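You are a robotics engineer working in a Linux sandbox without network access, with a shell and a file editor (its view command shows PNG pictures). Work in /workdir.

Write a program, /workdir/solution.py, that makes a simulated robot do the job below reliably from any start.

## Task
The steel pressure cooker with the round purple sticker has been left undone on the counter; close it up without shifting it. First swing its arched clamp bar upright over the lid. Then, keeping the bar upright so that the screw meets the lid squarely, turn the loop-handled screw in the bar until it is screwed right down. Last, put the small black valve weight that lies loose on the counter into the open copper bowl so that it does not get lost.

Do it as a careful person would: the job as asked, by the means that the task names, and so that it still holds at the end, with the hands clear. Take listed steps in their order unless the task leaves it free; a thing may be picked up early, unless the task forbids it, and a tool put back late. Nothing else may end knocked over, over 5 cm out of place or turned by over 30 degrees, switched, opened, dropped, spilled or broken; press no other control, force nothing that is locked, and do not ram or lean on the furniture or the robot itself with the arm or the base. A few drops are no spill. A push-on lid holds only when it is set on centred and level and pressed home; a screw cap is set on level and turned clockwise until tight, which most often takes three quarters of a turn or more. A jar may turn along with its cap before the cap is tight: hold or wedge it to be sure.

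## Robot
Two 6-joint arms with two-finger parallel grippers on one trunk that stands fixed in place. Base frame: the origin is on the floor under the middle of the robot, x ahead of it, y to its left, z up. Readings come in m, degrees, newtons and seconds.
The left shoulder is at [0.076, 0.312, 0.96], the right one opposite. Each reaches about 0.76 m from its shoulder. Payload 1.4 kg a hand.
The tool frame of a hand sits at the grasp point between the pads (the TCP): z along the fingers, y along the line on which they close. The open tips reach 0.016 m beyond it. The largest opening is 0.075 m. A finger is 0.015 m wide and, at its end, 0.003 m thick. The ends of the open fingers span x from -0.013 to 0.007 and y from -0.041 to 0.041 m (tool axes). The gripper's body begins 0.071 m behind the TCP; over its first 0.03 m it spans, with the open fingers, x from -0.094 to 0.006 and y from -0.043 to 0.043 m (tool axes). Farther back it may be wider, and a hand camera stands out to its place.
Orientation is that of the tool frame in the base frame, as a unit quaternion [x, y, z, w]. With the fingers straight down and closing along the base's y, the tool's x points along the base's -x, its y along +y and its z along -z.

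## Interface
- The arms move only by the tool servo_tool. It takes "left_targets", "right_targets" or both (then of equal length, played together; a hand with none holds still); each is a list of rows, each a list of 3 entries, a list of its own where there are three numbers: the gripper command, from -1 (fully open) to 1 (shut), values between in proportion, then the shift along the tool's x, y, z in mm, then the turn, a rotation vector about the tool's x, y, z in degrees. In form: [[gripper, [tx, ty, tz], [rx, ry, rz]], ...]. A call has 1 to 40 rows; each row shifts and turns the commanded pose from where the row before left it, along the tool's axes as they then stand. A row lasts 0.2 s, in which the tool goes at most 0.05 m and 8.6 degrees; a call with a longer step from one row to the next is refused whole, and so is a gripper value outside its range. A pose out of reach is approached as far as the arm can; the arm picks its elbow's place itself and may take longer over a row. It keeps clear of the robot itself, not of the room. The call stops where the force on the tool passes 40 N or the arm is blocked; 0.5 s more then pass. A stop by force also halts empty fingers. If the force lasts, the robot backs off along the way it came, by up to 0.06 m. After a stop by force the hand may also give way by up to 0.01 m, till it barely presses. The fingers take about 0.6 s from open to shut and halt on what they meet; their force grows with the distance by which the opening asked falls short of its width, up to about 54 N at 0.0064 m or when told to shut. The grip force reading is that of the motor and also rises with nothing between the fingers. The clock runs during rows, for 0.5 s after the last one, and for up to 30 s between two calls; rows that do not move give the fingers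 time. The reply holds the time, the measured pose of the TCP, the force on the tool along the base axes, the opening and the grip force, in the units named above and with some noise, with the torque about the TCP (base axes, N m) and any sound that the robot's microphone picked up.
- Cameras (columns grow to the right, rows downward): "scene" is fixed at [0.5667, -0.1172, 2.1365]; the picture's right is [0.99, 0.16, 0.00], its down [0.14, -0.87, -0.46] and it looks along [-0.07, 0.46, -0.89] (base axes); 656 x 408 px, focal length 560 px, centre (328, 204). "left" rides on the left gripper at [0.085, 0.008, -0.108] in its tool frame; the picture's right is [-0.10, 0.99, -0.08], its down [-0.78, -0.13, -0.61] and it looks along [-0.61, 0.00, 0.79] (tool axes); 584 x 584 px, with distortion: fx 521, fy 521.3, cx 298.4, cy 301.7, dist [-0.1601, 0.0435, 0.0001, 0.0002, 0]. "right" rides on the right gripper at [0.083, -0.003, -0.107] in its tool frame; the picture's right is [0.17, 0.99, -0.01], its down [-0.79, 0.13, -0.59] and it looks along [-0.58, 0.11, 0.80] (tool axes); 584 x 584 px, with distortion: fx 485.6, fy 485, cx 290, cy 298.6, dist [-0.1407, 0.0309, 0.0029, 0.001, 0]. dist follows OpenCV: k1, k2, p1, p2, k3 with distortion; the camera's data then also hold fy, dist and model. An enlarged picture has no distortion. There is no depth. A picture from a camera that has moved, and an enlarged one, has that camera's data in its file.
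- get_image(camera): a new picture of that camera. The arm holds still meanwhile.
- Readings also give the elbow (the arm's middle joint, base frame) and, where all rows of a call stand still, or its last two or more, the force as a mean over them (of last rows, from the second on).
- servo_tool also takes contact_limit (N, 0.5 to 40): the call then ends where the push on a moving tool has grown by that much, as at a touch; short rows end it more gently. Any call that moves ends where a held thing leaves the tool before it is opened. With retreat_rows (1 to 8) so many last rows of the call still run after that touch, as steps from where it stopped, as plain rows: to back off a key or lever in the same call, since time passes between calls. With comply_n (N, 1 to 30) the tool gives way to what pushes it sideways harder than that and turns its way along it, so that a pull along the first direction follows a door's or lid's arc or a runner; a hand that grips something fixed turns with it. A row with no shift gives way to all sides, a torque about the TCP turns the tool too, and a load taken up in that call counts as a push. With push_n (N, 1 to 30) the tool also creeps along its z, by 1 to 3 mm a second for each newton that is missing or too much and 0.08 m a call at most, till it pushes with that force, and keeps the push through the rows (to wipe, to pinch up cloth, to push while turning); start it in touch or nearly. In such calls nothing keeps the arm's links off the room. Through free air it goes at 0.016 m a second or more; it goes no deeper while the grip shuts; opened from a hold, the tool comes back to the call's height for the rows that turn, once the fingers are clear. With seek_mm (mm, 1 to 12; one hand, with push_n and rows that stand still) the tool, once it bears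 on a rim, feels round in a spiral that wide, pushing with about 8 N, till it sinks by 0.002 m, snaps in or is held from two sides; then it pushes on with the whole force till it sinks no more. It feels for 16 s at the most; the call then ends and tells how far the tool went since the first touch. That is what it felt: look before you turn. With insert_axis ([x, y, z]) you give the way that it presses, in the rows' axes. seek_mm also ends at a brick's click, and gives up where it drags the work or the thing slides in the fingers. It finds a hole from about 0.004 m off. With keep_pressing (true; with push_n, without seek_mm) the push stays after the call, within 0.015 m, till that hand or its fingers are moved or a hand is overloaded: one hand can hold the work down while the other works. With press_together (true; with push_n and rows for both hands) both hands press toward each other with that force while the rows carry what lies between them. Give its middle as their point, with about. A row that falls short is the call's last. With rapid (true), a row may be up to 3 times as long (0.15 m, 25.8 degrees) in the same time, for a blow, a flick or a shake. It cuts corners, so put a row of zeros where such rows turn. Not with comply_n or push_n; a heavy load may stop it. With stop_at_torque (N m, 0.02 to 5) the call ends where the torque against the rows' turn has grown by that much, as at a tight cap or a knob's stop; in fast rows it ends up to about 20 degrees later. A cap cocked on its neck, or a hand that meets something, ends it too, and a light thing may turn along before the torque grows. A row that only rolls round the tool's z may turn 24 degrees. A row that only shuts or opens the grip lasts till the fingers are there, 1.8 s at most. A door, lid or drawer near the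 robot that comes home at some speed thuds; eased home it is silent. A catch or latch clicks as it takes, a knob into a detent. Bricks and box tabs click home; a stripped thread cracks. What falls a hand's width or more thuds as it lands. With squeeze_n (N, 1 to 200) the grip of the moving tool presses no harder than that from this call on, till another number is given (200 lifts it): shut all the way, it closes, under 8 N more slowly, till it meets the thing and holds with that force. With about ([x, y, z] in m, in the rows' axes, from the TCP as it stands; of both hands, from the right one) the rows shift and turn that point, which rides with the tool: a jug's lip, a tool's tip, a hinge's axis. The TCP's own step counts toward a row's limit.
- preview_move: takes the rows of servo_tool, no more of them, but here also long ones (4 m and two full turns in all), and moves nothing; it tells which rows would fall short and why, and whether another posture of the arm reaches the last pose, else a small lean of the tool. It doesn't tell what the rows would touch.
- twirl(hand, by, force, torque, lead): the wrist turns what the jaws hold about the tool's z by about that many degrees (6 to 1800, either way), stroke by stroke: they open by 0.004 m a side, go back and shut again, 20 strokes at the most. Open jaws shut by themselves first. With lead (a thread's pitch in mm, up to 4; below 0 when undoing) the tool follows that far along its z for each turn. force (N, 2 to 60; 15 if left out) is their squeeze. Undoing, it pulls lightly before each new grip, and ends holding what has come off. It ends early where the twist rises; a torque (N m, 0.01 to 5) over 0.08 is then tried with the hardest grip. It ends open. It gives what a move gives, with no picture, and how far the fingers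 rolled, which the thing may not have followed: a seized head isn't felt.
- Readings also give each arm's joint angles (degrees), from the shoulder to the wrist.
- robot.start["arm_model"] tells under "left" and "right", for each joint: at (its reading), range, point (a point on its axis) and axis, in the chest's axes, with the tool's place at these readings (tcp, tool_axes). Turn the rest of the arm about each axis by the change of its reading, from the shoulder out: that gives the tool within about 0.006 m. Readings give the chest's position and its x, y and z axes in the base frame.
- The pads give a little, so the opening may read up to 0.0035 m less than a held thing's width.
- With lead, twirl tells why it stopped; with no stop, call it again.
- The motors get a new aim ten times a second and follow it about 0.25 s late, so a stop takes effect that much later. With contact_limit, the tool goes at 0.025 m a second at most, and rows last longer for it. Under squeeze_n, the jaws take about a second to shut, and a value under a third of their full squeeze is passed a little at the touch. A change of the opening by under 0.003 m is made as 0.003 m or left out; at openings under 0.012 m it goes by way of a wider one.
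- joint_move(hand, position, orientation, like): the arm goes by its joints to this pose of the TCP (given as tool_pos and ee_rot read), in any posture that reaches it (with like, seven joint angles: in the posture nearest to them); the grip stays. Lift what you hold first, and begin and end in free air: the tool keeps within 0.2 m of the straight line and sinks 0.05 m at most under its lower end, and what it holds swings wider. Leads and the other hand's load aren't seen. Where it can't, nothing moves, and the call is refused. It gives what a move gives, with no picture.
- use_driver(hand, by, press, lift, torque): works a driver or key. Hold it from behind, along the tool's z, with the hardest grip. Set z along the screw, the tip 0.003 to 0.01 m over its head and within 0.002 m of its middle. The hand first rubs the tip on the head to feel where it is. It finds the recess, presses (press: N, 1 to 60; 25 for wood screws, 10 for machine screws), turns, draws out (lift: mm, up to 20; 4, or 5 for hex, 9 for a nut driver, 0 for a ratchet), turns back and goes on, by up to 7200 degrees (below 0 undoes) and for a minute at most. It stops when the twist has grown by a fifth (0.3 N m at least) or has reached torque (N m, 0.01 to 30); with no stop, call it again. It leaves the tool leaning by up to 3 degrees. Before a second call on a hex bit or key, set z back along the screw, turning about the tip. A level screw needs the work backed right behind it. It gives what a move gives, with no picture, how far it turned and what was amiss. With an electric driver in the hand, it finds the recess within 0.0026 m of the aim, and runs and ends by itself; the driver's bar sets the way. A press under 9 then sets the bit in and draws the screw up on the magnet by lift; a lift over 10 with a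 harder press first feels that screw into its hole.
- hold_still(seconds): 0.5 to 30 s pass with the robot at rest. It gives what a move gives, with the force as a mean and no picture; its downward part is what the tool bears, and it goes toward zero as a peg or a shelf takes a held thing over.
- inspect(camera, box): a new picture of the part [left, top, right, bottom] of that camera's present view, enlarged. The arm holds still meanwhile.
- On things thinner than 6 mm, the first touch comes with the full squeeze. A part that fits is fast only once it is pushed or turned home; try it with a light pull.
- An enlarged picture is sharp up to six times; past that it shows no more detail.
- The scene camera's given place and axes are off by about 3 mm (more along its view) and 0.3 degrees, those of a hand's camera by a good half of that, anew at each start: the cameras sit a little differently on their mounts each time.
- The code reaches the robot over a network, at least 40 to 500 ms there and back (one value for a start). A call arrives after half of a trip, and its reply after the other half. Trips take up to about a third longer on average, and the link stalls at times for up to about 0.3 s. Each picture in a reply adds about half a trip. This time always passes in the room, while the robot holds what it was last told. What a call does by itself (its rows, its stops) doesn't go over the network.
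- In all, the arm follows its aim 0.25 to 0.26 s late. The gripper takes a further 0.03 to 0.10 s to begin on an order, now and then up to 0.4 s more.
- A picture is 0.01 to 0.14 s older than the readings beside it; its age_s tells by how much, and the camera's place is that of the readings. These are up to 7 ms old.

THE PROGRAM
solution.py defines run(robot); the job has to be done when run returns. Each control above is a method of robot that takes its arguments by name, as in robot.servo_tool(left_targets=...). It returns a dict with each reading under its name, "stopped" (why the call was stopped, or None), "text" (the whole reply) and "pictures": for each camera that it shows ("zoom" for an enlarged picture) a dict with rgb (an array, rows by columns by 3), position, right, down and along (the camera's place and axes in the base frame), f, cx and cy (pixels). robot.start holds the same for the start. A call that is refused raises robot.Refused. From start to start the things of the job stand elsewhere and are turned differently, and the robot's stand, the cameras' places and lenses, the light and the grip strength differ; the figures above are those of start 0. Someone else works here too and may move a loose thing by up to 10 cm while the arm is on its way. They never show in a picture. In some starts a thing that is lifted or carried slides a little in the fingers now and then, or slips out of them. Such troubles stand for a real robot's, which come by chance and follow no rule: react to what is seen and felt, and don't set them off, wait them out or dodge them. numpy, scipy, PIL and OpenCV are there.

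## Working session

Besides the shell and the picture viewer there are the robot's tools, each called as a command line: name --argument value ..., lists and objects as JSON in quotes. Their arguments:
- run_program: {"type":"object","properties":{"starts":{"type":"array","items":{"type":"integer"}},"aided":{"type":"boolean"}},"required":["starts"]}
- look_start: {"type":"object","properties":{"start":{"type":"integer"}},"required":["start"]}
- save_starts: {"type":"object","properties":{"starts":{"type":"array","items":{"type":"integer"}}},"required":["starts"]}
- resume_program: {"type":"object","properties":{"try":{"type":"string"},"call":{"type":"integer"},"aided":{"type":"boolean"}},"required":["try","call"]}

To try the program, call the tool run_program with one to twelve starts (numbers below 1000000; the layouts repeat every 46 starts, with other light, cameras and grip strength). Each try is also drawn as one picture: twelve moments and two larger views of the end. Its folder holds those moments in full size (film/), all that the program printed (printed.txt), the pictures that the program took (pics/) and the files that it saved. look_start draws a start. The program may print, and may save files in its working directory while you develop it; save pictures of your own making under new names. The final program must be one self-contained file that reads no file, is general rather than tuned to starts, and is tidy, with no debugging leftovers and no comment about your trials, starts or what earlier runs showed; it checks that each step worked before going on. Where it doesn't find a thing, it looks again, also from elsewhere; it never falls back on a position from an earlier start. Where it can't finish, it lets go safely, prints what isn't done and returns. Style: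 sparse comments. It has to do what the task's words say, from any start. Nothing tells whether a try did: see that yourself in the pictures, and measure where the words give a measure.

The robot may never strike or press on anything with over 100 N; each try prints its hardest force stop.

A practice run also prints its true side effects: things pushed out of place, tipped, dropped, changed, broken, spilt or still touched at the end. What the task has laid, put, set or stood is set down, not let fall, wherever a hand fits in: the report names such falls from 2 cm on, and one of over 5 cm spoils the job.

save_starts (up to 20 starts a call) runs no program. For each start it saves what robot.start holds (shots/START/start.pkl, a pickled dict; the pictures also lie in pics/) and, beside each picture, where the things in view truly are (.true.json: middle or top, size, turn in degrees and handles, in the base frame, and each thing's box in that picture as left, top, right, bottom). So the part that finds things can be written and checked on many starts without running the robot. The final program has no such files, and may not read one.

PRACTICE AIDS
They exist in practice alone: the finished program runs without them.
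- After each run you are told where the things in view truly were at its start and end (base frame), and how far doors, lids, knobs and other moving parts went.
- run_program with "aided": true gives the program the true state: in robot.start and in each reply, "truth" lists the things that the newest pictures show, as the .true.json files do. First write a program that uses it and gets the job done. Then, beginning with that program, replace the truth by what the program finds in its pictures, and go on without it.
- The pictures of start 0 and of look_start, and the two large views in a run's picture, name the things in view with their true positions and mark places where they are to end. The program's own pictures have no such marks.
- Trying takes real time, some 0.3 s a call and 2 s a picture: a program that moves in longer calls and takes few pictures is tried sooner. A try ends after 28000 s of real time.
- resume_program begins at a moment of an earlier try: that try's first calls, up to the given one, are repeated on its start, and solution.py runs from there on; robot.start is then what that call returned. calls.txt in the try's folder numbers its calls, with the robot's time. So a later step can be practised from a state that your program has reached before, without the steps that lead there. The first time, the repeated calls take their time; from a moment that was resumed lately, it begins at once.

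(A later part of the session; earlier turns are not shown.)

run_program --starts '[14,15,44,9]' --aided true

```text
start 14: the program ran to its end; ended at 109 s after 65 calls; force stops 0; side effects: none; picture: runs/012_start14/film.png
truly, at the start (base frame, m): yoke of the sixth steel pressure cooker from the l middle [0.613, 0.019, 0.955], turned to 70.0 degrees (shut 0.0, open 70.0); clamp screw of the sixth steel pressure cooker fro middle [0.543, 0.034, 0.981], turned to 1023.1 degrees (shut 0.0, open 1080.0); pressure cooker valve weight middle [0.556, 0.141, 0.848], turned -124.0 degrees; copper weighing bowl middle [0.792, 0.186, 0.862], turned -56.0 degrees; clamp spindle of the sixth steel pressure cooker f middle [0.588, 0.024, 0.964], slid to 0.0133 (shut 0.0, open 0.015); steel pressure cooker middle [0.691, 0.001, 0.905], turned -102.0 degrees; gift card middle [0.608, 0.668, 0.839], turned -11.0 degrees; pressure cooker lid middle [0.691, 0.001, 0.989], turned -102.0 degrees; right stock cupboard door middle [0.543, -0.236, 0.473], turned to 0.0 degrees (shut 0.0, open 108.0)
truly, at the end (base frame, m): yoke of the sixth steel pressure cooker from the l middle [0.616, 0.024, 0.955], turned to 70.0 degrees (shut 0.0, open 70.0); clamp screw of the sixth steel pressure cooker fro middle [0.548, 0.043, 0.98], turned to 969.4 degrees (shut 0.0, open 1080.0); copper weighing bowl middle [0.792, 0.186, 0.862], turned -56.0 degrees; clamp spindle of the sixth steel pressure cooker f middle [0.592, 0.03, 0.964], slid to 0.0126 (shut 0.0, open 0.015); pressure cooker lid middle [0.695, 0.002, 0.989], turned -105.0 degrees; steel pressure cooker middle [0.693, 0.002, 0.905], turned -106.0 degrees
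truly, parts that move: yoke of the sixth steel pressure cooker from the l turns from 0 (shut) to 70 (open) degrees: 70 at the start, -0 to 70 on the way, 70 at the end; clamp screw of the sixth steel pressure cooker fro turns from 0 (shut) to 1080 (open) degrees: 1023.1 at the start, 956.3 to 1028.9 on the way, 969.4 at the end; clamp spindle of the sixth steel pressure cooker f slides from 0 (shut) to 15 (open) mm: 13.3 at the start, 12.5 to 13.4 on the way, 12.6 at the end; right stock cupboard door turns from 0 (shut) to 108 (open) degrees: 0 at the start, 0 to 0 on the way, 0 at the end; shop scale tare button slides from 0 (shut) to 2 (open) mm: -0 at the start, -0 to -0 on the way, -0 at the end
right boss at 70/1023/0mm/0 grip 0.0158 70/1023/0mm/-1
70/1023/0mm/-1 60/1024/1mm/-2 50/1025/3mm/-3 40/1026/2mm/-3 28/1025/2mm/-3 17/1024/2mm/-3 6/1024/2mm/-3 set 3/1024/2mm/-3 0.0155 off 2/1029/2mm/-3
turn left skew 12

118: 2/1029/2mm/-3 -0/1029/2mm/-3 -0/1015/2mm/-3 
-47: 7/991/2mm/-3 4/957/2mm/-3 -0/956/2mm/-3 
6: 9/961/2mm/-3 7/958/2mm/-3 6/960/2mm/-3 
3: 12/964/2mm/-3 11/964/2mm/-3 11/965/2mm/-3 
END 70/969/2mm/-3

start 15: the program ran to its end; ended at 187 s after 111 calls; force stops 0; side effects: none; picture: runs/012_start15/film.png
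truly, at the start (base frame, m): yoke of the sixth steel pressure cooker from the l middle [0.665, 0.251, 1.107], turned to 70.0 degrees (shut 0.0, open 70.0); clamp screw of the sixth steel pressure cooker fro middle [0.62, 0.183, 1.137], turned to 1023.1 degrees (shut 0.0, open 1080.0); pressure cooker valve weight middle [0.506, 0.424, 0.985], turned 149.0 degrees; copper weighing bowl middle [0.643, 0.548, 1.001], turned 156.0 degrees; left stock cupboard door middle [0.439, 0.35, 0.557], turned to 0.0 degrees (shut 0.0, open 108.0); clamp spindle of the sixth steel pressure cooker f middle [0.649, 0.227, 1.117], slid to 0.0152 (shut 0.0, open 0.018)
truly, at the end (base frame, m): yoke of the sixth steel pressure cooker from the l middle [0.716, 0.326, 1.171], turned to 0.0 degrees (shut 0.0, open 70.0); clamp screw of the sixth steel pressure cooker fro middle [0.716, 0.326, 1.256], turned to 916.7 degrees (shut 0.0, open 1080.0); copper weighing bowl middle [0.643, 0.548, 1.001], turned 156.0 degrees; clamp spindle of the sixth steel pressure cooker f middle [0.716, 0.326, 1.2], slid to 0.0137 (shut 0.0, open 0.018); pressure cooker lid middle [0.716, 0.326, 1.146], turned -32.0 degrees; steel pressure cooker middle [0.716, 0.326, 1.05], turned -32.0 degrees; beeswax bar middle [0.872, 0.611, 0.989], turned -42.0 degrees
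truly, parts that move: yoke of the sixth steel pressure cooker from the l turns from 0 (shut) to 70 (open) degrees: 70 at the start, -0 to 70 on the way, 0 at the end; clamp screw of the sixth steel pressure cooker fro turns from 0 (shut) to 1080 (open) degrees: 1023.1 at the start, 914.8 to 1023.1 on the way, 916.7 at the end; left stock cupboard door turns from 0 (shut) to 108 (open) degrees: 0 at the start, 0 to 0 on the way, 0 at the end; clamp spindle of the sixth steel pressure cooker f slides from 0 (shut) to 18 (open) mm: 15.2 at the start, 13.6 to 15.2 on the way, 13.7 at the end
left spindle at 70/1016/0mm/2 grip 0.009 68/1014/0mm/2
61/1014/0mm/2 50/1014/0mm/2 39/1014/0mm/2 31/1014/0mm/2 20/1014/0mm/2 10/1014/0mm/2 -0/1014/0mm/2 set -0/1014/1mm/2 0.009 off 0/1012/1mm/2
turn left skew 54

93: 0/1012/1mm/2 -0/1003/1mm/2 -0/983/1mm/2 
123: -0/982/1mm/2 -0/982/1mm/2 0/982/1mm/2 
124: 0/981/1mm/2 0/981/1mm/2 0/979/1mm/2 
-53: 0/977/1mm/2 0/977/1mm/2 0/977/1mm/2 
-50: -0/929/1mm/2 0/915/1mm/2 0/916/1mm/2 
8: 0/917/1mm/2 0/917/1mm/2 0/917/1mm/2 
8: 0/917/1mm/2 0/917/1mm/2 0/917/1mm/2 
8: 0/917/1mm/2 0/917/1mm/2 0/917/1mm/2 
8: 0/917/1mm/2 0/917/1mm/2 0/917/1mm/2 
8: 0/917/1mm/2 0/917/1mm/2 0/917/1mm/2 
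END 0/917/1mm/2

start 44: the program ran to its end; ended at 50 s after 26 calls; force stops 0; side effects: cooker c yoke is still touched; cooker c screw spindle is still touched; cooker c clamp screw is still touched; picture: runs/012_start44/film.png
truly, at the start (base frame, m): yoke of the sixth steel pressure cooker from the l middle [0.649, 0.088, 1.1], turned to 70.0 degrees (shut 0.0, open 70.0); clamp screw of the sixth steel pressure cooker fro middle [0.596, 0.151, 1.129], turned to 1023.1 degrees (shut 0.0, open 1080.0); pressure cooker valve weight middle [0.586, 0.105, 0.978], turned 136.0 degrees; copper weighing bowl middle [0.771, 0.369, 0.994], turned 98.0 degrees; right stock cupboard door middle [0.562, -0.264, 0.55], turned to 0.0 degrees (shut 0.0, open 108.0); left stock cupboard door middle [0.528, 0.215, 0.55], turned to 0.0 degrees (shut 0.0, open 108.0); clamp spindle of the sixth steel pressure cooker f middle [0.631, 0.11, 1.11], slid to 0.0152 (shut 0.0, open 0.018)
truly, at the end (base frame, m): yoke of the sixth steel pressure cooker from the l middle [0.679, 0.054, 1.152], turned to 27.4 degrees (shut 0.0, open 70.0); clamp screw of the sixth steel pressure cooker fro middle [0.655, 0.087, 1.23], turned to 1051.0 degrees (shut 0.0, open 1080.0); pressure cooker valve weight middle [0.586, 0.105, 0.978], turned 136.0 degrees; copper weighing bowl middle [0.771, 0.369, 0.994], turned 98.0 degrees; clamp spindle of the sixth steel pressure cooker f middle [0.67, 0.066, 1.18], slid to 0.0156 (shut 0.0, open 0.018); pressure cooker lid middle [0.704, 0.018, 1.139], turned -144.0 degrees; steel pressure cooker middle [0.705, 0.018, 1.043], turned -144.0 degrees
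truly, parts that move: yoke of the sixth steel pressure cooker from the l turns from 0 (shut) to 70 (open) degrees: 70 at the start, 2.1 to 70 on the way, 27.4 at the end; clamp screw of the sixth steel pressure cooker fro turns from 0 (shut) to 1080 (open) degrees: 1023.1 at the start, 1022.9 to 1051 on the way, 1051 at the end; right stock cupboard door turns from 0 (shut) to 108 (open) degrees: 0 at the start, 0 to 0 on the way, 0 at the end; left stock cupboard door turns from 0 (shut) to 108 (open) degrees: 0 at the start, 0 to 0 on the way, 0 at the end; clamp spindle of the sixth steel pressure cooker f slides from 0 (shut) to 18 (open) mm: 15.2 at the start, 15.2 to 15.6 on the way, 15.6 at the end
left boss at 70/1023/0mm/0 grip 0.0184 70/1023/4mm/-6
62/1023/4mm/-6 54/1024/2mm/-7 44/1024/2mm/-7 32/1024/2mm/-6 22/1024/2mm/-6 11/1024/2mm/-6 4/1024/2mm/-6 set 2/1024/2mm/-6 0.0175 off 27/1051/3mm/-4

start 9: the program ran to its end; ended at 40 s after 36 calls; force stops 1, the hardest at 51 N; side effects: none; picture: runs/012_start9/film.png
truly, at the start (base frame, m): yoke of the sixth steel pressure cooker from the l middle [0.464, 0.336, 1.052], turned to 70.0 degrees (shut 0.0, open 70.0); clamp screw of the sixth steel pressure cooker fro middle [0.413, 0.276, 1.081], turned to 1023.1 degrees (shut 0.0, open 1080.0); pressure cooker valve weight middle [0.332, 0.531, 0.934], turned 168.0 degrees; copper weighing bowl middle [0.406, 0.758, 0.95], turned -81.0 degrees; clamp spindle of the sixth steel pressure cooker f middle [0.446, 0.315, 1.062], slid to 0.0147 (shut 0.0, open 0.017); steel pressure cooker middle [0.522, 0.403, 0.997], turned -41.0 degrees; pressure cooker lid middle [0.522, 0.403, 1.09], turned -41.0 degrees
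truly, at the end (base frame, m): yoke of the sixth steel pressure cooker from the l middle [0.464, 0.336, 1.052], turned to 70.0 degrees (shut 0.0, open 70.0); clamp screw of the sixth steel pressure cooker fro middle [0.413, 0.276, 1.081], turned to 1023.1 degrees (shut 0.0, open 1080.0); pressure cooker valve weight middle [0.332, 0.531, 0.934], turned 168.0 degrees; copper weighing bowl middle [0.406, 0.758, 0.95], turned -81.0 degrees; clamp spindle of the sixth steel pressure cooker f middle [0.446, 0.315, 1.062], slid to 0.0147 (shut 0.0, open 0.017); steel pressure cooker middle [0.522, 0.403, 0.997], turned -41.0 degrees; pressure cooker lid middle [0.522, 0.403, 1.09], turned -41.0 degrees; left stock cupboard door middle [0.279, 0.462, 0.521], turned to 0.0 degrees (shut 0.0, open 108.0)
truly, parts that move: yoke of the sixth steel pressure cooker from the l turns from 0 (shut) to 70 (open) degrees: 70 at the start, 70 to 70 on the way, 70 at the end; clamp screw of the sixth steel pressure cooker fro turns from 0 (shut) to 1080 (open) degrees: 1023.1 at the start, 1023.1 to 1023.1 on the way, 1023.1 at the end; clamp spindle of the sixth steel pressure cooker f slides from 0 (shut) to 17 (open) mm: 14.7 at the start, 14.7 to 14.7 on the way, 14.7 at the end; left stock cupboard door turns from 0 (shut) to 108 (open) degrees: 0 at the start, 0 to 0 on the way, 0 at the end
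left spindle at 70/1023/0mm/0 grip 0.0 70/1023/0mm/0
70/1023/0mm/0 70/1023/0mm/0 70/1023/0mm/0 70/1023/0mm/0 70/1023/0mm/0 70/1023/0mm/0 STOP stopped in row 4 (left hand): the force on the tool passed its limit at 51 N (the readings are from after the stop); the commanded pose is now the measured one
70/1023/0mm/0 set 70/1023/0mm/0 0.0 off 70/1023/0mm/0
```

```bash
cd /workdir; ls; ls runs; ls dev dev/src; wc -l dev/src/*
```

```text
dev
pics
runs
shots
solution.py
start0
tmp
002_start1
005_start0
005_start4
006_start4
007_start1
008_start1
009_start1
010_start1
011_start1
012_start14
012_start15
012_start44
012_start9
dev:
common.py
d.py
e1.py
e2.py
e3.py
kin.py
lib0.py
rect.py
src
t_plan.py
tab.py

dev/src:
a_geom.py
b_arm.py
d_tmp.py
e_cooker.py
z_aided.py
   59 dev/src/a_geom.py
  117 dev/src/b_arm.py
   20 dev/src/d_tmp.py
   93 dev/src/e_cooker.py
   73 dev/src/z_aided.py
  362 total
```

```bash
cd /workdir/dev; cat src/a_geom.py src/b_arm.py src/d_tmp.py
```

```text
"""Close the pressure cooker and put its valve weight into the copper bowl."""
from itertools import product

import cv2
import numpy as np
from scipy.spatial.transform import Rotation

X, Y, UP = np.eye(3)
SIDES = {"left": 1, "right": -1}


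class Failed(Exception):
    pass


# ---------------------------------------------------------------- geometry

def unit(v):
    v = np.asarray(v, float)
    return v / np.maximum(np.linalg.norm(v, axis=-1, keepdims=True), 1e-12)


def length(v):
    return np.linalg.norm(v, axis=-1)


def turn(axis, degrees):
    return Rotation.from_rotvec(axis * np.radians(degrees)).as_matrix()


def heading(degrees):
    a = np.radians(degrees)
    return np.stack([np.cos(a), np.sin(a), np.zeros_like(a)], -1)


def bearing(v):
    return np.degrees(np.arctan2(v[1], v[0]))


def wrap(angle, period=360):
    return (angle + period / 2) % period - period / 2


def attitude(yaw, pitch, roll=0):
    """Tool axes for fingers that point along yaw and dip by pitch."""
    return turn(UP, yaw) @ turn(Y, 90 + pitch) @ turn(UP, roll)


def backed_off(pose, distance):
    return pose[0] - distance * pose[1][:, 2], pose[1]


def resample(points, spacing):
    points = np.asarray(points, float)
    run = np.r_[0, np.cumsum(length(np.diff(points[:, :3], axis=0)))]
    at = np.linspace(0, run[-1], max(2, int(run[-1] / spacing) + 1))
    return np.column_stack([np.interp(at, run, column) for column in points.T])


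# ---------------------------------------------------------------- arms

JOINT_LOW = np.array([-148, -88, 2, -88, 2, -118])
JOINT_HIGH = np.array([173, 118, 175, 88, 178, 118])
UPPER_ARM, FOREARM, WRIST_LINK, ELBOW_CRANK = 0.264, 0.2522, 0.074, 13.76
WRIST_TO_TCP = np.array([0.044, 0, 0.1663])
TIP = np.array([0.001, 0, 0.016])
MAX_GAP = 0.075


def arm_root(side):
    return np.array([0.06, 0.3 * SIDES[side], 0.96])


def solve_arm(side, pos, axes):
    """Joint angles for a tool pose, and the reach that is left over."""
    sign = SIDES[side]
    wrist = pos - axes @ WRIST_TO_TCP - arm_root(side)
    swing = bearing(wrist)
    ahead, across, fingers = heading(swing), heading(swing + 90), axes[:, 2]
    dip = np.arctan2(fingers @ ahead, fingers[2]) % (2 * np.pi)
    yaw = np.degrees(np.arcsin(np.clip(fingers @ across, -1, 1)))
    unrolled = ahead * np.cos(dip) - UP * np.sin(dip)
    roll = np.degrees(np.arctan2(-unrolled @ axes[:, 1], unrolled @ axes[:, 0]))
    out = wrist @ ahead - 0.02 - WRIST_LINK * np.sin(dip)
    high = wrist[2] - WRIST_LINK * np.cos(dip)
    span = np.hypot(out, high)
    bend = np.arccos(np.clip((span**2 - UPPER_ARM**2 - FOREARM**2) / (2 * UPPER_ARM * FOREARM), -1, 1))
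    shoulder = np.degrees(np.arctan2(out, high)
                          - np.arctan2(FOREARM * np.sin(bend), UPPER_ARM + FOREARM * np.cos(bend)))
    elbow = np.degrees(bend) + ELBOW_CRANK
    joints = [-sign * swing, shoulder, elbow, np.degrees(dip) - shoulder - elbow, 90 + sign * yaw, -sign * roll]
    return np.array(joints), UPPER_ARM + FOREARM - span


def reachable(side, poses, spare=0.004, margin=4):
    for pos, axes in poses:
        joints, left_over = solve_arm(side, pos, axes)
        if left_over < spare or np.any(joints < JOINT_LOW + margin) or np.any(joints > JOINT_HIGH - margin):
            return False
    return True


def hand_points(gap):
    """Points on the fingers, and on the gripper's body and camera, in tool axes."""
    edges = [[(0.006, 0, 0.016), (0.007, 0, -0.07)],
             [(0.006, 0.003, 0.016), (0.007, 0.008, 0), (0.007, 0.017, -0.03), (0.007, 0.036, -0.066)],
             [(-0.004, 0, 0.016), (-0.04, 0, -0.04), (-0.09, 0, -0.064)],
             [(-0.004, 0.003, 0.016), (-0.04, 0.015, -0.04), (-0.09, 0.015, -0.064)]]
    finger = np.vstack([resample(edge, 0.005) for edge in edges]) + Y * gap / 2
    body = list(product(np.linspace(-0.094, 0.006, 6), np.linspace(-0.045, 0.045, 6), (-0.071, -0.1)))
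    barrel = [(-0.044, 0, z) + 0.032 * heading(a) for a in range(0, 360, 45) for z in (-0.13, -0.165, -0.2)]
    camera = np.array(list(product((-0.012, 0, 0.012), repeat=3))) @ turn(Y, 38) + (0.093, 0, -0.118)
    stalk = resample([(0, 0, -0.12), (0.08, 0, -0.12)], 0.015)
    return np.vstack([finger, finger * (1, -1, 1)]), np.vstack([body, barrel, camera, stalk])


class Arm:
    """Tracks one arm's commanded pose (aim) beside its readings."""

    def __init__(self, robot, side):
        self.robot, self.side, self.root = robot, side, arm_root(side)
        self.read(robot.start)
        self.aim, self.aim_axes, self.grip = self.pos, self.axes, -1.0

    def read(self, reply):
        self.pos = np.array(reply[f"{self.side}_tool_pos"])
        self.axes = Rotation.from_quat(reply[f"{self.side}_ee_rot"]).as_matrix()
        self.gap = reply[f"{self.side}_finger_gap"]

    def send(self, rows, **options):
        reply = self.robot.servo_tool(**{f"{self.side}_targets": rows}, **options)
        self.read(reply)
        if reply["stopped"]:
            self.aim, self.aim_axes = self.pos, self.axes
        return not reply["stopped"]

    def follow(self, poses, step=0.03, angle=8, **options):
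        rows, pos, axes = [], self.aim, self.aim_axes
        for next_pos, next_axes in poses:
            shift, spin = next_pos - pos, Rotation.from_matrix(axes.T @ next_axes).as_rotvec(degrees=True)
            count = int(np.ceil(max(length(shift) / step, length(spin) / angle, 1)))
            for i in range(count):
                now = axes @ Rotation.from_rotvec(spin * i / count, degrees=True).as_matrix()
                rows.append([self.grip, (shift @ now * 1000 / count).tolist(), (spin / count).tolist()])
            pos, axes = next_pos, next_axes
        self.aim, self.aim_axes = pos, axes
        return all(self.send(rows[i:i + 40], **options) for i in range(0, len(rows), 40))

    def go(self, pos, axes=None, **options):
        return self.follow([(pos, self.aim_axes if axes is None else axes)], **options)

    def settle(self, pos, tolerance=0.0025, tries=3):
        """Lead the aim until the soft joints have brought the tool to pos."""
        for _ in range(tries):
            error = pos - self.pos
            if length(error) < tolerance:
                break
            self.go(pos + np.clip(self.aim + 0.8 * error - pos, -0.014, 0.014), step=0.004)

    def jaws(self, gap, **options):
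        self.grip = float(1 - 2 * gap / MAX_GAP)
        self.send([[self.grip, [0, 0, 0], [0, 0, 0]]] * 2, **options)

    def swing(self):
        return bearing(self.aim - self.aim_axes @ WRIST_TO_TCP - self.root)

    def tucked(self, swing):
        return self.root + 0.22 * heading(swing) + 0.3 * UP, attitude(swing, 25)

    def rise(self):
        """Draw a hand that hangs down back from the counter, then lift it."""
        swing = self.swing()
        back = max(0, (self.aim - self.root) @ heading(swing) - 0.22)
        self.follow([(self.aim - back * heading(swing) + 0.02 * UP, self.aim_axes), self.tucked(swing)])


LOOP_HEIGHT, BOSS_HEIGHT = 0.1574, 0.143
class Cooker:
    def __init__(s,hinge,yaw,scale,tilt,loop,lift):
        s.hinge,s.yaw,s.scale,s.tilt,s.loop,s.lift=hinge,yaw,scale,tilt,loop,lift
        s.counter=hinge[2]-0.092*scale
    def frame(s,tilt): return turn(UP,s.yaw)@turn(Y,tilt)
    def point(s,a,h,tilt): return s.hinge+s.scale*s.frame(tilt)@[0,a,h]
    def clearance(s,P,tilt=None):
        q=(P-s.hinge)/s.scale
        r=length(q[:,:2])
        pot=np.maximum(r-np.interp(q[:,2],[0,0.04],[0.08,0.064]),q[:,2]-np.interp(r,[0.04,0.064],[0.085,0.055]))
        d=min(pot.min()*s.scale,P[:,2].min()-s.counter)
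        if tilt is not None:
            bar=resample([(0,.088,0),(0,.088,.078),(0,.04,.103),(0,0,.114),(0,-.04,.103),(0,-.088,.078),(0,-.088,0)],0.01)@s.frame(tilt).T
            d=min(d,length(q[:,None]-bar).min()-0.01)
        return d
def true_cooker(y,sc):
    piv=np.array(y['pivot']); lift=0.0141*sc['now']/1023
    S=length(np.array(sc['centre'])-piv)/(LOOP_HEIGHT+lift)
    return Cooker(piv,bearing(y['axis'])-90,S,y['now'],(43+sc['now']-1023)%180,lift)
```

```bash
cd /workdir/dev; cat src/e_cooker.py src/z_aided.py common.py
```

```text
# ---------------------------------------------------------------- closing the cooker

PUSH_GAP = 0.006
PUSH_RADIUS = 0.034


def working_yaw(side, cooker):
    """The fingers' heading for turning the screw, and how awkward it is for this arm."""
    to_loop = cooker.point(0, LOOP_HEIGHT, 0) - arm_root(side)
    freedom = np.interp(length(to_loop), [0.55, 0.65, 0.72], [35, 20, 0])
    skew = wrap(cooker.yaw + 180 - bearing(to_loop))
    offset = np.clip(skew - np.clip(skew, 25, 50), -freedom, freedom)
    skew -= offset
    cost = max(0, 15 - skew) + 0.5 * max(0, skew - 55) + 1200 * max(0, length(to_loop) - 0.71) + 30 * length(to_loop)
    return bearing(to_loop) + offset, cost


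def swing_pose(cooker, height, tilt, way, slant):
    """The fingers hold the screw at this height, coming from the given way, slant degrees off its axis."""
    axes = cooker.frame(tilt) @ attitude(way, 90 - slant)
    return cooker.point(0, height, tilt) - 0.005 * axes[:, 2], axes


def approach(pose):
    return [pose, backed_off(pose, 0.075)]


def swing_options(side, cooker, usable):
    """Holds on the boss (in the loop's plane) and on the spindle (across it), cheapest first."""
    straight = bearing(cooker.hinge - arm_root(side)) - cooker.yaw
    options = []
    for on_boss in (True, False):
        height = BOSS_HEIGHT + cooker.lift - (0 if on_boss else 0.019)
        ways = cooker.loop + np.array([0, 180]) + (0 if on_boss else 90)
        slants = range(-30, 91, 10) if on_boss else range(60, 101, 10)
        starts = [s for s in product(ways, range(-36, 37, 12), slants)
                  if usable(approach(swing_pose(cooker, height, cooker.tilt, s[0] + s[1], s[2])))]
        ends = [e for e in product(range(-45, 46, 5), range(60, 111, 3))
                if usable([swing_pose(cooker, height, 0, straight + e[0], e[1])])]
        for (way, skew, slant), (yaw, last_slant) in product(starts, ends):
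            twist, slip = wrap(straight + yaw - way - skew), last_slant - slant
            cost = abs(twist) + 0.5 * abs(slip) + 0.02 * yaw**2
            if on_boss and skew + twist < 30:
                cost += 0.1 * skew**2
            elif not on_boss and abs(skew + twist) < 40:
                cost += 0.02 * (skew**2 + (skew + twist)**2 + (slant - 90)**2)
            else:
                continue
            options.append((cost, height, way + skew, twist, slant, slip))
    return sorted(options)


def plan_swing(side, cooker):
    body = hand_points(0.04)[1]
    for spare, margin, room, penalty in ((0.012, 10, 0.016, 0), (0.003, 4, 0.007, 40)):
        def usable(poses):
            return reachable(side, poses, spare, margin) and all(
                cooker.clearance(pos + body @ axes.T) > room for pos, axes in poses)

        for cost, height, way, twist, slant, slip in swing_options(side, cooker, usable)[:600]:
            path = [swing_pose(cooker, height, cooker.tilt * (1 - f), way + f * twist, slant + f * slip)
                    for f in np.linspace(0, 1, 15)]
            if usable(path):
                return cost + penalty, path
    return np.inf, None


def stroke_points(start, end, radius):
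    """Fingertip path (ahead, left) that pushes the loop's end clockwise; 0 degrees is nearest the robot."""
    def behind(angle):
        if angle < -20:
            return np.array([np.interp(angle, [-50, -20], [-0.015, -0.94 * radius]),
                             radius * (np.radians(angle + 20) * 1.3 - 0.34)])
        return radius * np.array([-np.cos(np.radians(angle)), np.sin(np.radians(angle))])

    return [behind(angle) for angle in np.linspace(start, end, int((end - start) / 8) + 2)]


def plan_push_axes(side, cooker, yaw):
    centre = cooker.point(0, LOOP_HEIGHT + cooker.lift, 0)
    flat = turn(UP, yaw)[:, :2]
    tips = [centre + flat @ p for p in stroke_points(-70, 145, PUSH_RADIUS * cooker.scale)[::-3]]
    body = hand_points(PUSH_GAP)[1]
    for spare, pitches in ((0.012, range(12, -9, -4)), (0.004, range(0, -25, -3)), (-0.01, range(-15, -25, -3))):
        for pitch, roll in product(pitches, (-60, -90)):
            axes = attitude(yaw, pitch, roll) @ turn(Y, -15)
            poses = [(tip - axes @ TIP, axes) for tip in tips]
            if reachable(side, poses, spare) and all(
                    cooker.clearance(pos - cooker.lift * UP + body @ axes.T, 0) > 0.01 for pos, _ in poses):
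                return axes
    raise Failed("the screw is out of reach")


import pickle
def thing(r,key):
    for t in r.get('truth',[]):
        if t['name'].startswith(key): return t
def proj(cam,P):
    d=np.asarray(P,float)-cam['position']; z=d@cam['along']
    return np.stack([cam['cx']+cam['f']*(d@cam['right'])/z, cam['cy']+cam.get('fy',cam['f'])*(d@cam['down'])/z],-1)
class Spy:
    def __init__(s,robot):
        s.r=robot; s.start=robot.start; s.Refused=robot.Refused; s.th={}; s.pics=[]; s.tag=''; s.note(robot.start); s.c0=s.cooker()
    def note(s,r):
        for k in ('yoke','clamp screw','pressure cooker valve','copper'):
            if thing(r,k): s.th[k]=thing(r,k)
        if 'left_tool_pos' in r: s.reading={k:v for k,v in r.items() if k.endswith(('tool_pos','ee_rot','gap'))}
        for k,p in r.get('pictures',{}).items(): s.pics.append(dict(tag=s.tag,name=k,cam=p,truth=dict(s.th),reading=s.reading))
    def __getattr__(s,n):
        def f(**kw):
            r=getattr(s.r,n)(**kw); s.note(r)
            if r.get('stopped'): print('STOP',r['stopped'])
            return r
        return f
    def cooker(s): return true_cooker(s.th['yoke'],s.th['clamp screw'])
    def txt(s):
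        c=s.cooker(); return '%.0f/%.0f/%.0fmm/%.0f'%(c.tilt,s.th['clamp screw']['now'],length(c.hinge-s.c0.hinge)*1000,wrap(c.yaw-s.c0.yaw))
def zoom(robot,P,r):
    cam=robot.start['pictures']['scene']
    u,v=proj(cam,P);k=r*cam['f']/((np.array(P)-cam['position'])@cam['along'])
    return robot.inspect(camera='scene',box=[int(max(0,u-k)),int(max(0,v-k)),int(min(656,u+k)),int(min(408,v+k))])
def run(robot):
    robot=Spy(robot)
    try: work(robot)
    finally: pickle.dump(robot.pics,open('data.pkl','wb'))
def work(robot):
    c=robot.cooker(); arms={k:Arm(robot,k) for k in SIDES}
    robot.tag='cooker'; zoom(robot,c.point(0,0.05,70),0.15)
    robot.tag='weight'; zoom(robot,robot.th['pressure cooker valve']['centre'],0.06)
    robot.tag='bowl'; zoom(robot,robot.th['copper']['centre'],0.1)
    plans={k:plan_swing(k,c) for k in SIDES}; side=min(SIDES,key=lambda k:plans[k][0]); path=plans[side][1]; A=arms[side]
    for a in arms.values(): a.rise()
    boss=length(path[0][0]-c.hinge)/c.scale>0.148
    A.jaws(0.06 if boss else 0.028)
    pre=backed_off(path[0],0.075)
    A.follow([(pre[0]+UP*0.05,pre[1]),pre]); robot.tag='pre'; robot.get_image(camera=side)
    A.settle(pre[0]); off=A.aim-pre[0]
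    mid=backed_off(path[0],0.035); A.go(mid[0]+off,step=0.008); A.settle(mid[0]); robot.tag='mid'; robot.get_image(camera=side)
    A.go(path[0][0]+A.aim-mid[0],step=0.006); A.settle(path[0][0]); print(side,'boss' if boss else 'spindle','at',robot.txt(),end=' ')
    A.jaws(0,squeeze_n=5); print('grip',A.gap,robot.txt()); robot.tag='grip'; robot.get_image(camera=side)
    for i in range(1,15,2):
        A.follow(path[i:i+2],step=0.007,angle=4); print(robot.txt(),end=' ')
    A.settle(path[-1][0]); print('set',robot.txt(),A.gap,end=' ')
    A.jaws(0.04 if boss else 0.028,squeeze_n=200); A.go(A.aim-0.09*A.aim_axes[:,2],step=0.01); print('off',robot.txt())
    c=robot.cooker()
    if c.tilt>20: return
    side=min(SIDES,key=lambda k:working_yaw(k,c)[1]); yaw=working_yaw(side,c)[0]
    if arms[side] is not A: A.go(*A.tucked(0)); A=arms[side]
    A.jaws(PUSH_GAP); R=plan_push_axes(side,c,yaw); F=turn(UP,yaw)[:,:2]
    print('turn',side,'skew %d'%wrap(c.yaw+180-yaw))
    for k in range(10):
        c=robot.cooker(); C=c.point(0,LOOP_HEIGHT+c.lift,0); rad=PUSH_RADIUS*c.scale
        def at(p): return C+F@p-R@TIP,R
        A.go(*at([-0.075,0])); robot.tag='turn'; robot.get_image(camera=side); zoom(robot,c.point(0,0.1,0),0.115)
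        left=robot.th['clamp screw']['now']
        if left<4 or c.tilt>20: break
        phi=(yaw+180-c.yaw-c.loop+55)%180-55
        end=min(140,phi+left-8)
        pts=stroke_points(phi-25,end,rad)
        A.follow([at([-0.07,pts[0][1]]),at(pts[0])],step=0.012)
        n=len(pts); print('\n%d:'%phi,end=' ')
        for part in np.array_split(np.arange(n),min(n,3)):
            A.follow([at(pts[i]) for i in part],step=0.007); print(robot.txt(),end=' ')
        back=stroke_points(end-25,end,rad+0.004)[0]
        A.follow([at(back),at([-0.07,back[1]+0.003])],step=0.012)
    print('\nEND',robot.txt())
import pickle, json, numpy as np, cv2, glob, os
def load(s):
    st=pickle.load(open(f'/workdir/shots/{s}/start.pkl','rb'))
    th={}
    for c in ['left','right','scene']:
        for t in json.load(open(f'/workdir/shots/{s}/pics/000_{c}.true.json'))['things']:
            th[t['name']]=t if c=='scene' else {k:v for k,v in t.items() if k!='box'}
    return st,th
def pick(th,key):
    for n,t in th.items():
        if n.startswith(key): return t
def starts():
    return sorted(int(os.path.basename(p)) for p in glob.glob('/workdir/shots/*'))
def montage(ims,cols,path):
    h=max(i.shape[0] for i in ims); w=max(i.shape[1] for i in ims)
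    rows=(len(ims)+cols-1)//cols
    M=np.zeros((rows*h,cols*w,3),np.uint8)
    for k,i in enumerate(ims):
        M[k//cols*h:k//cols*h+i.shape[0],k%cols*w:k%cols*w+i.shape[1]]=i
    cv2.imwrite(path,M[...,::-1])
```

```bash
cd /workdir/runs; ls 012_start9 012_start9/film 012_start9/pics; cat 012_start9/printed.txt; cat 012_start9/calls.txt | cut -c1-200; cat 012_start14/printed.txt; cat 012_start15/printed.txt; cat 012_start44/printed.txt
```

```text
012_start9:
calls.txt
data.pkl
film
film.png
pics
printed.txt
solution.py

012_start9/film:
00_0s.png
01_5s.png
02_5s.png
03_11s.png
04_16s.png
05_23s.png
06_23s.png
07_29s.png
08_34s.png
09_40s.png
10_40s.png
11_40s.png

012_start9/pics:
000_left.json
000_left.png
000_right.json
000_right.png
000_scene.json
000_scene.png
001_zoom.json
001_zoom.png
002_zoom.json
002_zoom.png
003_zoom.json
003_zoom.png
009_left.json
009_left.png
019_left.json
019_left.png
026_left.json
026_left.png
left spindle at 70/1023/0mm/0 grip 0.0 70/1023/0mm/0
70/1023/0mm/0 70/1023/0mm/0 70/1023/0mm/0 70/1023/0mm/0 70/1023/0mm/0 70/1023/0mm/0 STOP stopped in row 4 (left hand): the force on the tool passed its limit at 51 N (the readings are from after the stop); the commanded pose is now the measured one
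70/1023/0mm/0 set 70/1023/0mm/0 0.0 off 70/1023/0mm/0
1 0.1 s inspect
2 0.2 s inspect
3 0.3 s inspect
4 1.6 s servo_tool
5 5.4 s servo_tool
6 6.8 s servo_tool
7 8.8 s servo_tool
8 8.8 s get_image
9 10.8 s servo_tool
10 11.6 s servo_tool
11 12.4 s servo_tool
12 14.0 s servo_tool
13 14.8 s servo_tool
14 15.5 s servo_tool
15 16.3 s servo_tool
16 16.4 s get_image
17 18.3 s servo_tool
18 19.1 s servo_tool
19 19.9 s servo_tool
20 20.7 s servo_tool
21 23.1 s servo_tool
22 23.1 s get_image
23 24.8 s servo_tool
24 26.1 s servo_tool
25 27.5 s servo_tool
26 28.9 s servo_tool
27 30.3 s servo_tool
28 31.6 s servo_tool
29 32.9 s servo_tool
30 34.0 s servo_tool
31 35.0 s servo_tool
32 36.0 s servo_tool
33 37.0 s servo_tool
34 37.8 s servo_tool
35 38.9 s servo_tool
36 39.7 s servo_tool
right boss at 70/1023/0mm/0 grip 0.0158 70/1023/0mm/-1
70/1023/0mm/-1 60/1024/1mm/-2 50/1025/3mm/-3 40/1026/2mm/-3 28/1025/2mm/-3 17/1024/2mm/-3 6/1024/2mm/-3 set 3/1024/2mm/-3 0.0155 off 2/1029/2mm/-3
turn left skew 12

118: 2/1029/2mm/-3 -0/1029/2mm/-3 -0/1015/2mm/-3 
-47: 7/991/2mm/-3 4/957/2mm/-3 -0/956/2mm/-3 
6: 9/961/2mm/-3 7/958/2mm/-3 6/960/2mm/-3 
3: 12/964/2mm/-3 11/964/2mm/-3 11/965/2mm/-3 
END 70/969/2mm/-3
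left spindle at 70/1016/0mm/2 grip 0.009 68/1014/0mm/2
61/1014/0mm/2 50/1014/0mm/2 39/1014/0mm/2 31/1014/0mm/2 20/1014/0mm/2 10/1014/0mm/2 -0/1014/0mm/2 set -0/1014/1mm/2 0.009 off 0/1012/1mm/2
turn left skew 54

93: 0/1012/1mm/2 -0/1003/1mm/2 -0/983/1mm/2 
123: -0/982/1mm/2 -0/982/1mm/2 0/982/1mm/2 
124: 0/981/1mm/2 0/981/1mm/2 0/979/1mm/2 
-53: 0/977/1mm/2 0/977/1mm/2 0/977/1mm/2 
-50: -0/929/1mm/2 0/915/1mm/2 0/916/1mm/2 
8: 0/917/1mm/2 0/917/1mm/2 0/917/1mm/2 
8: 0/917/1mm/2 0/917/1mm/2 0/917/1mm/2 
8: 0/917/1mm/2 0/917/1mm/2 0/917/1mm/2 
8: 0/917/1mm/2 0/917/1mm/2 0/917/1mm/2 
8: 0/917/1mm/2 0/917/1mm/2 0/917/1mm/2 
END 0/917/1mm/2
left boss at 70/1023/0mm/0 grip 0.0184 70/1023/4mm/-6
62/1023/4mm/-6 54/1024/2mm/-7 44/1024/2mm/-7 32/1024/2mm/-6 22/1024/2mm/-6 11/1024/2mm/-6 4/1024/2mm/-6 set 2/1024/2mm/-6 0.0175 off 27/1051/3mm/-4
```

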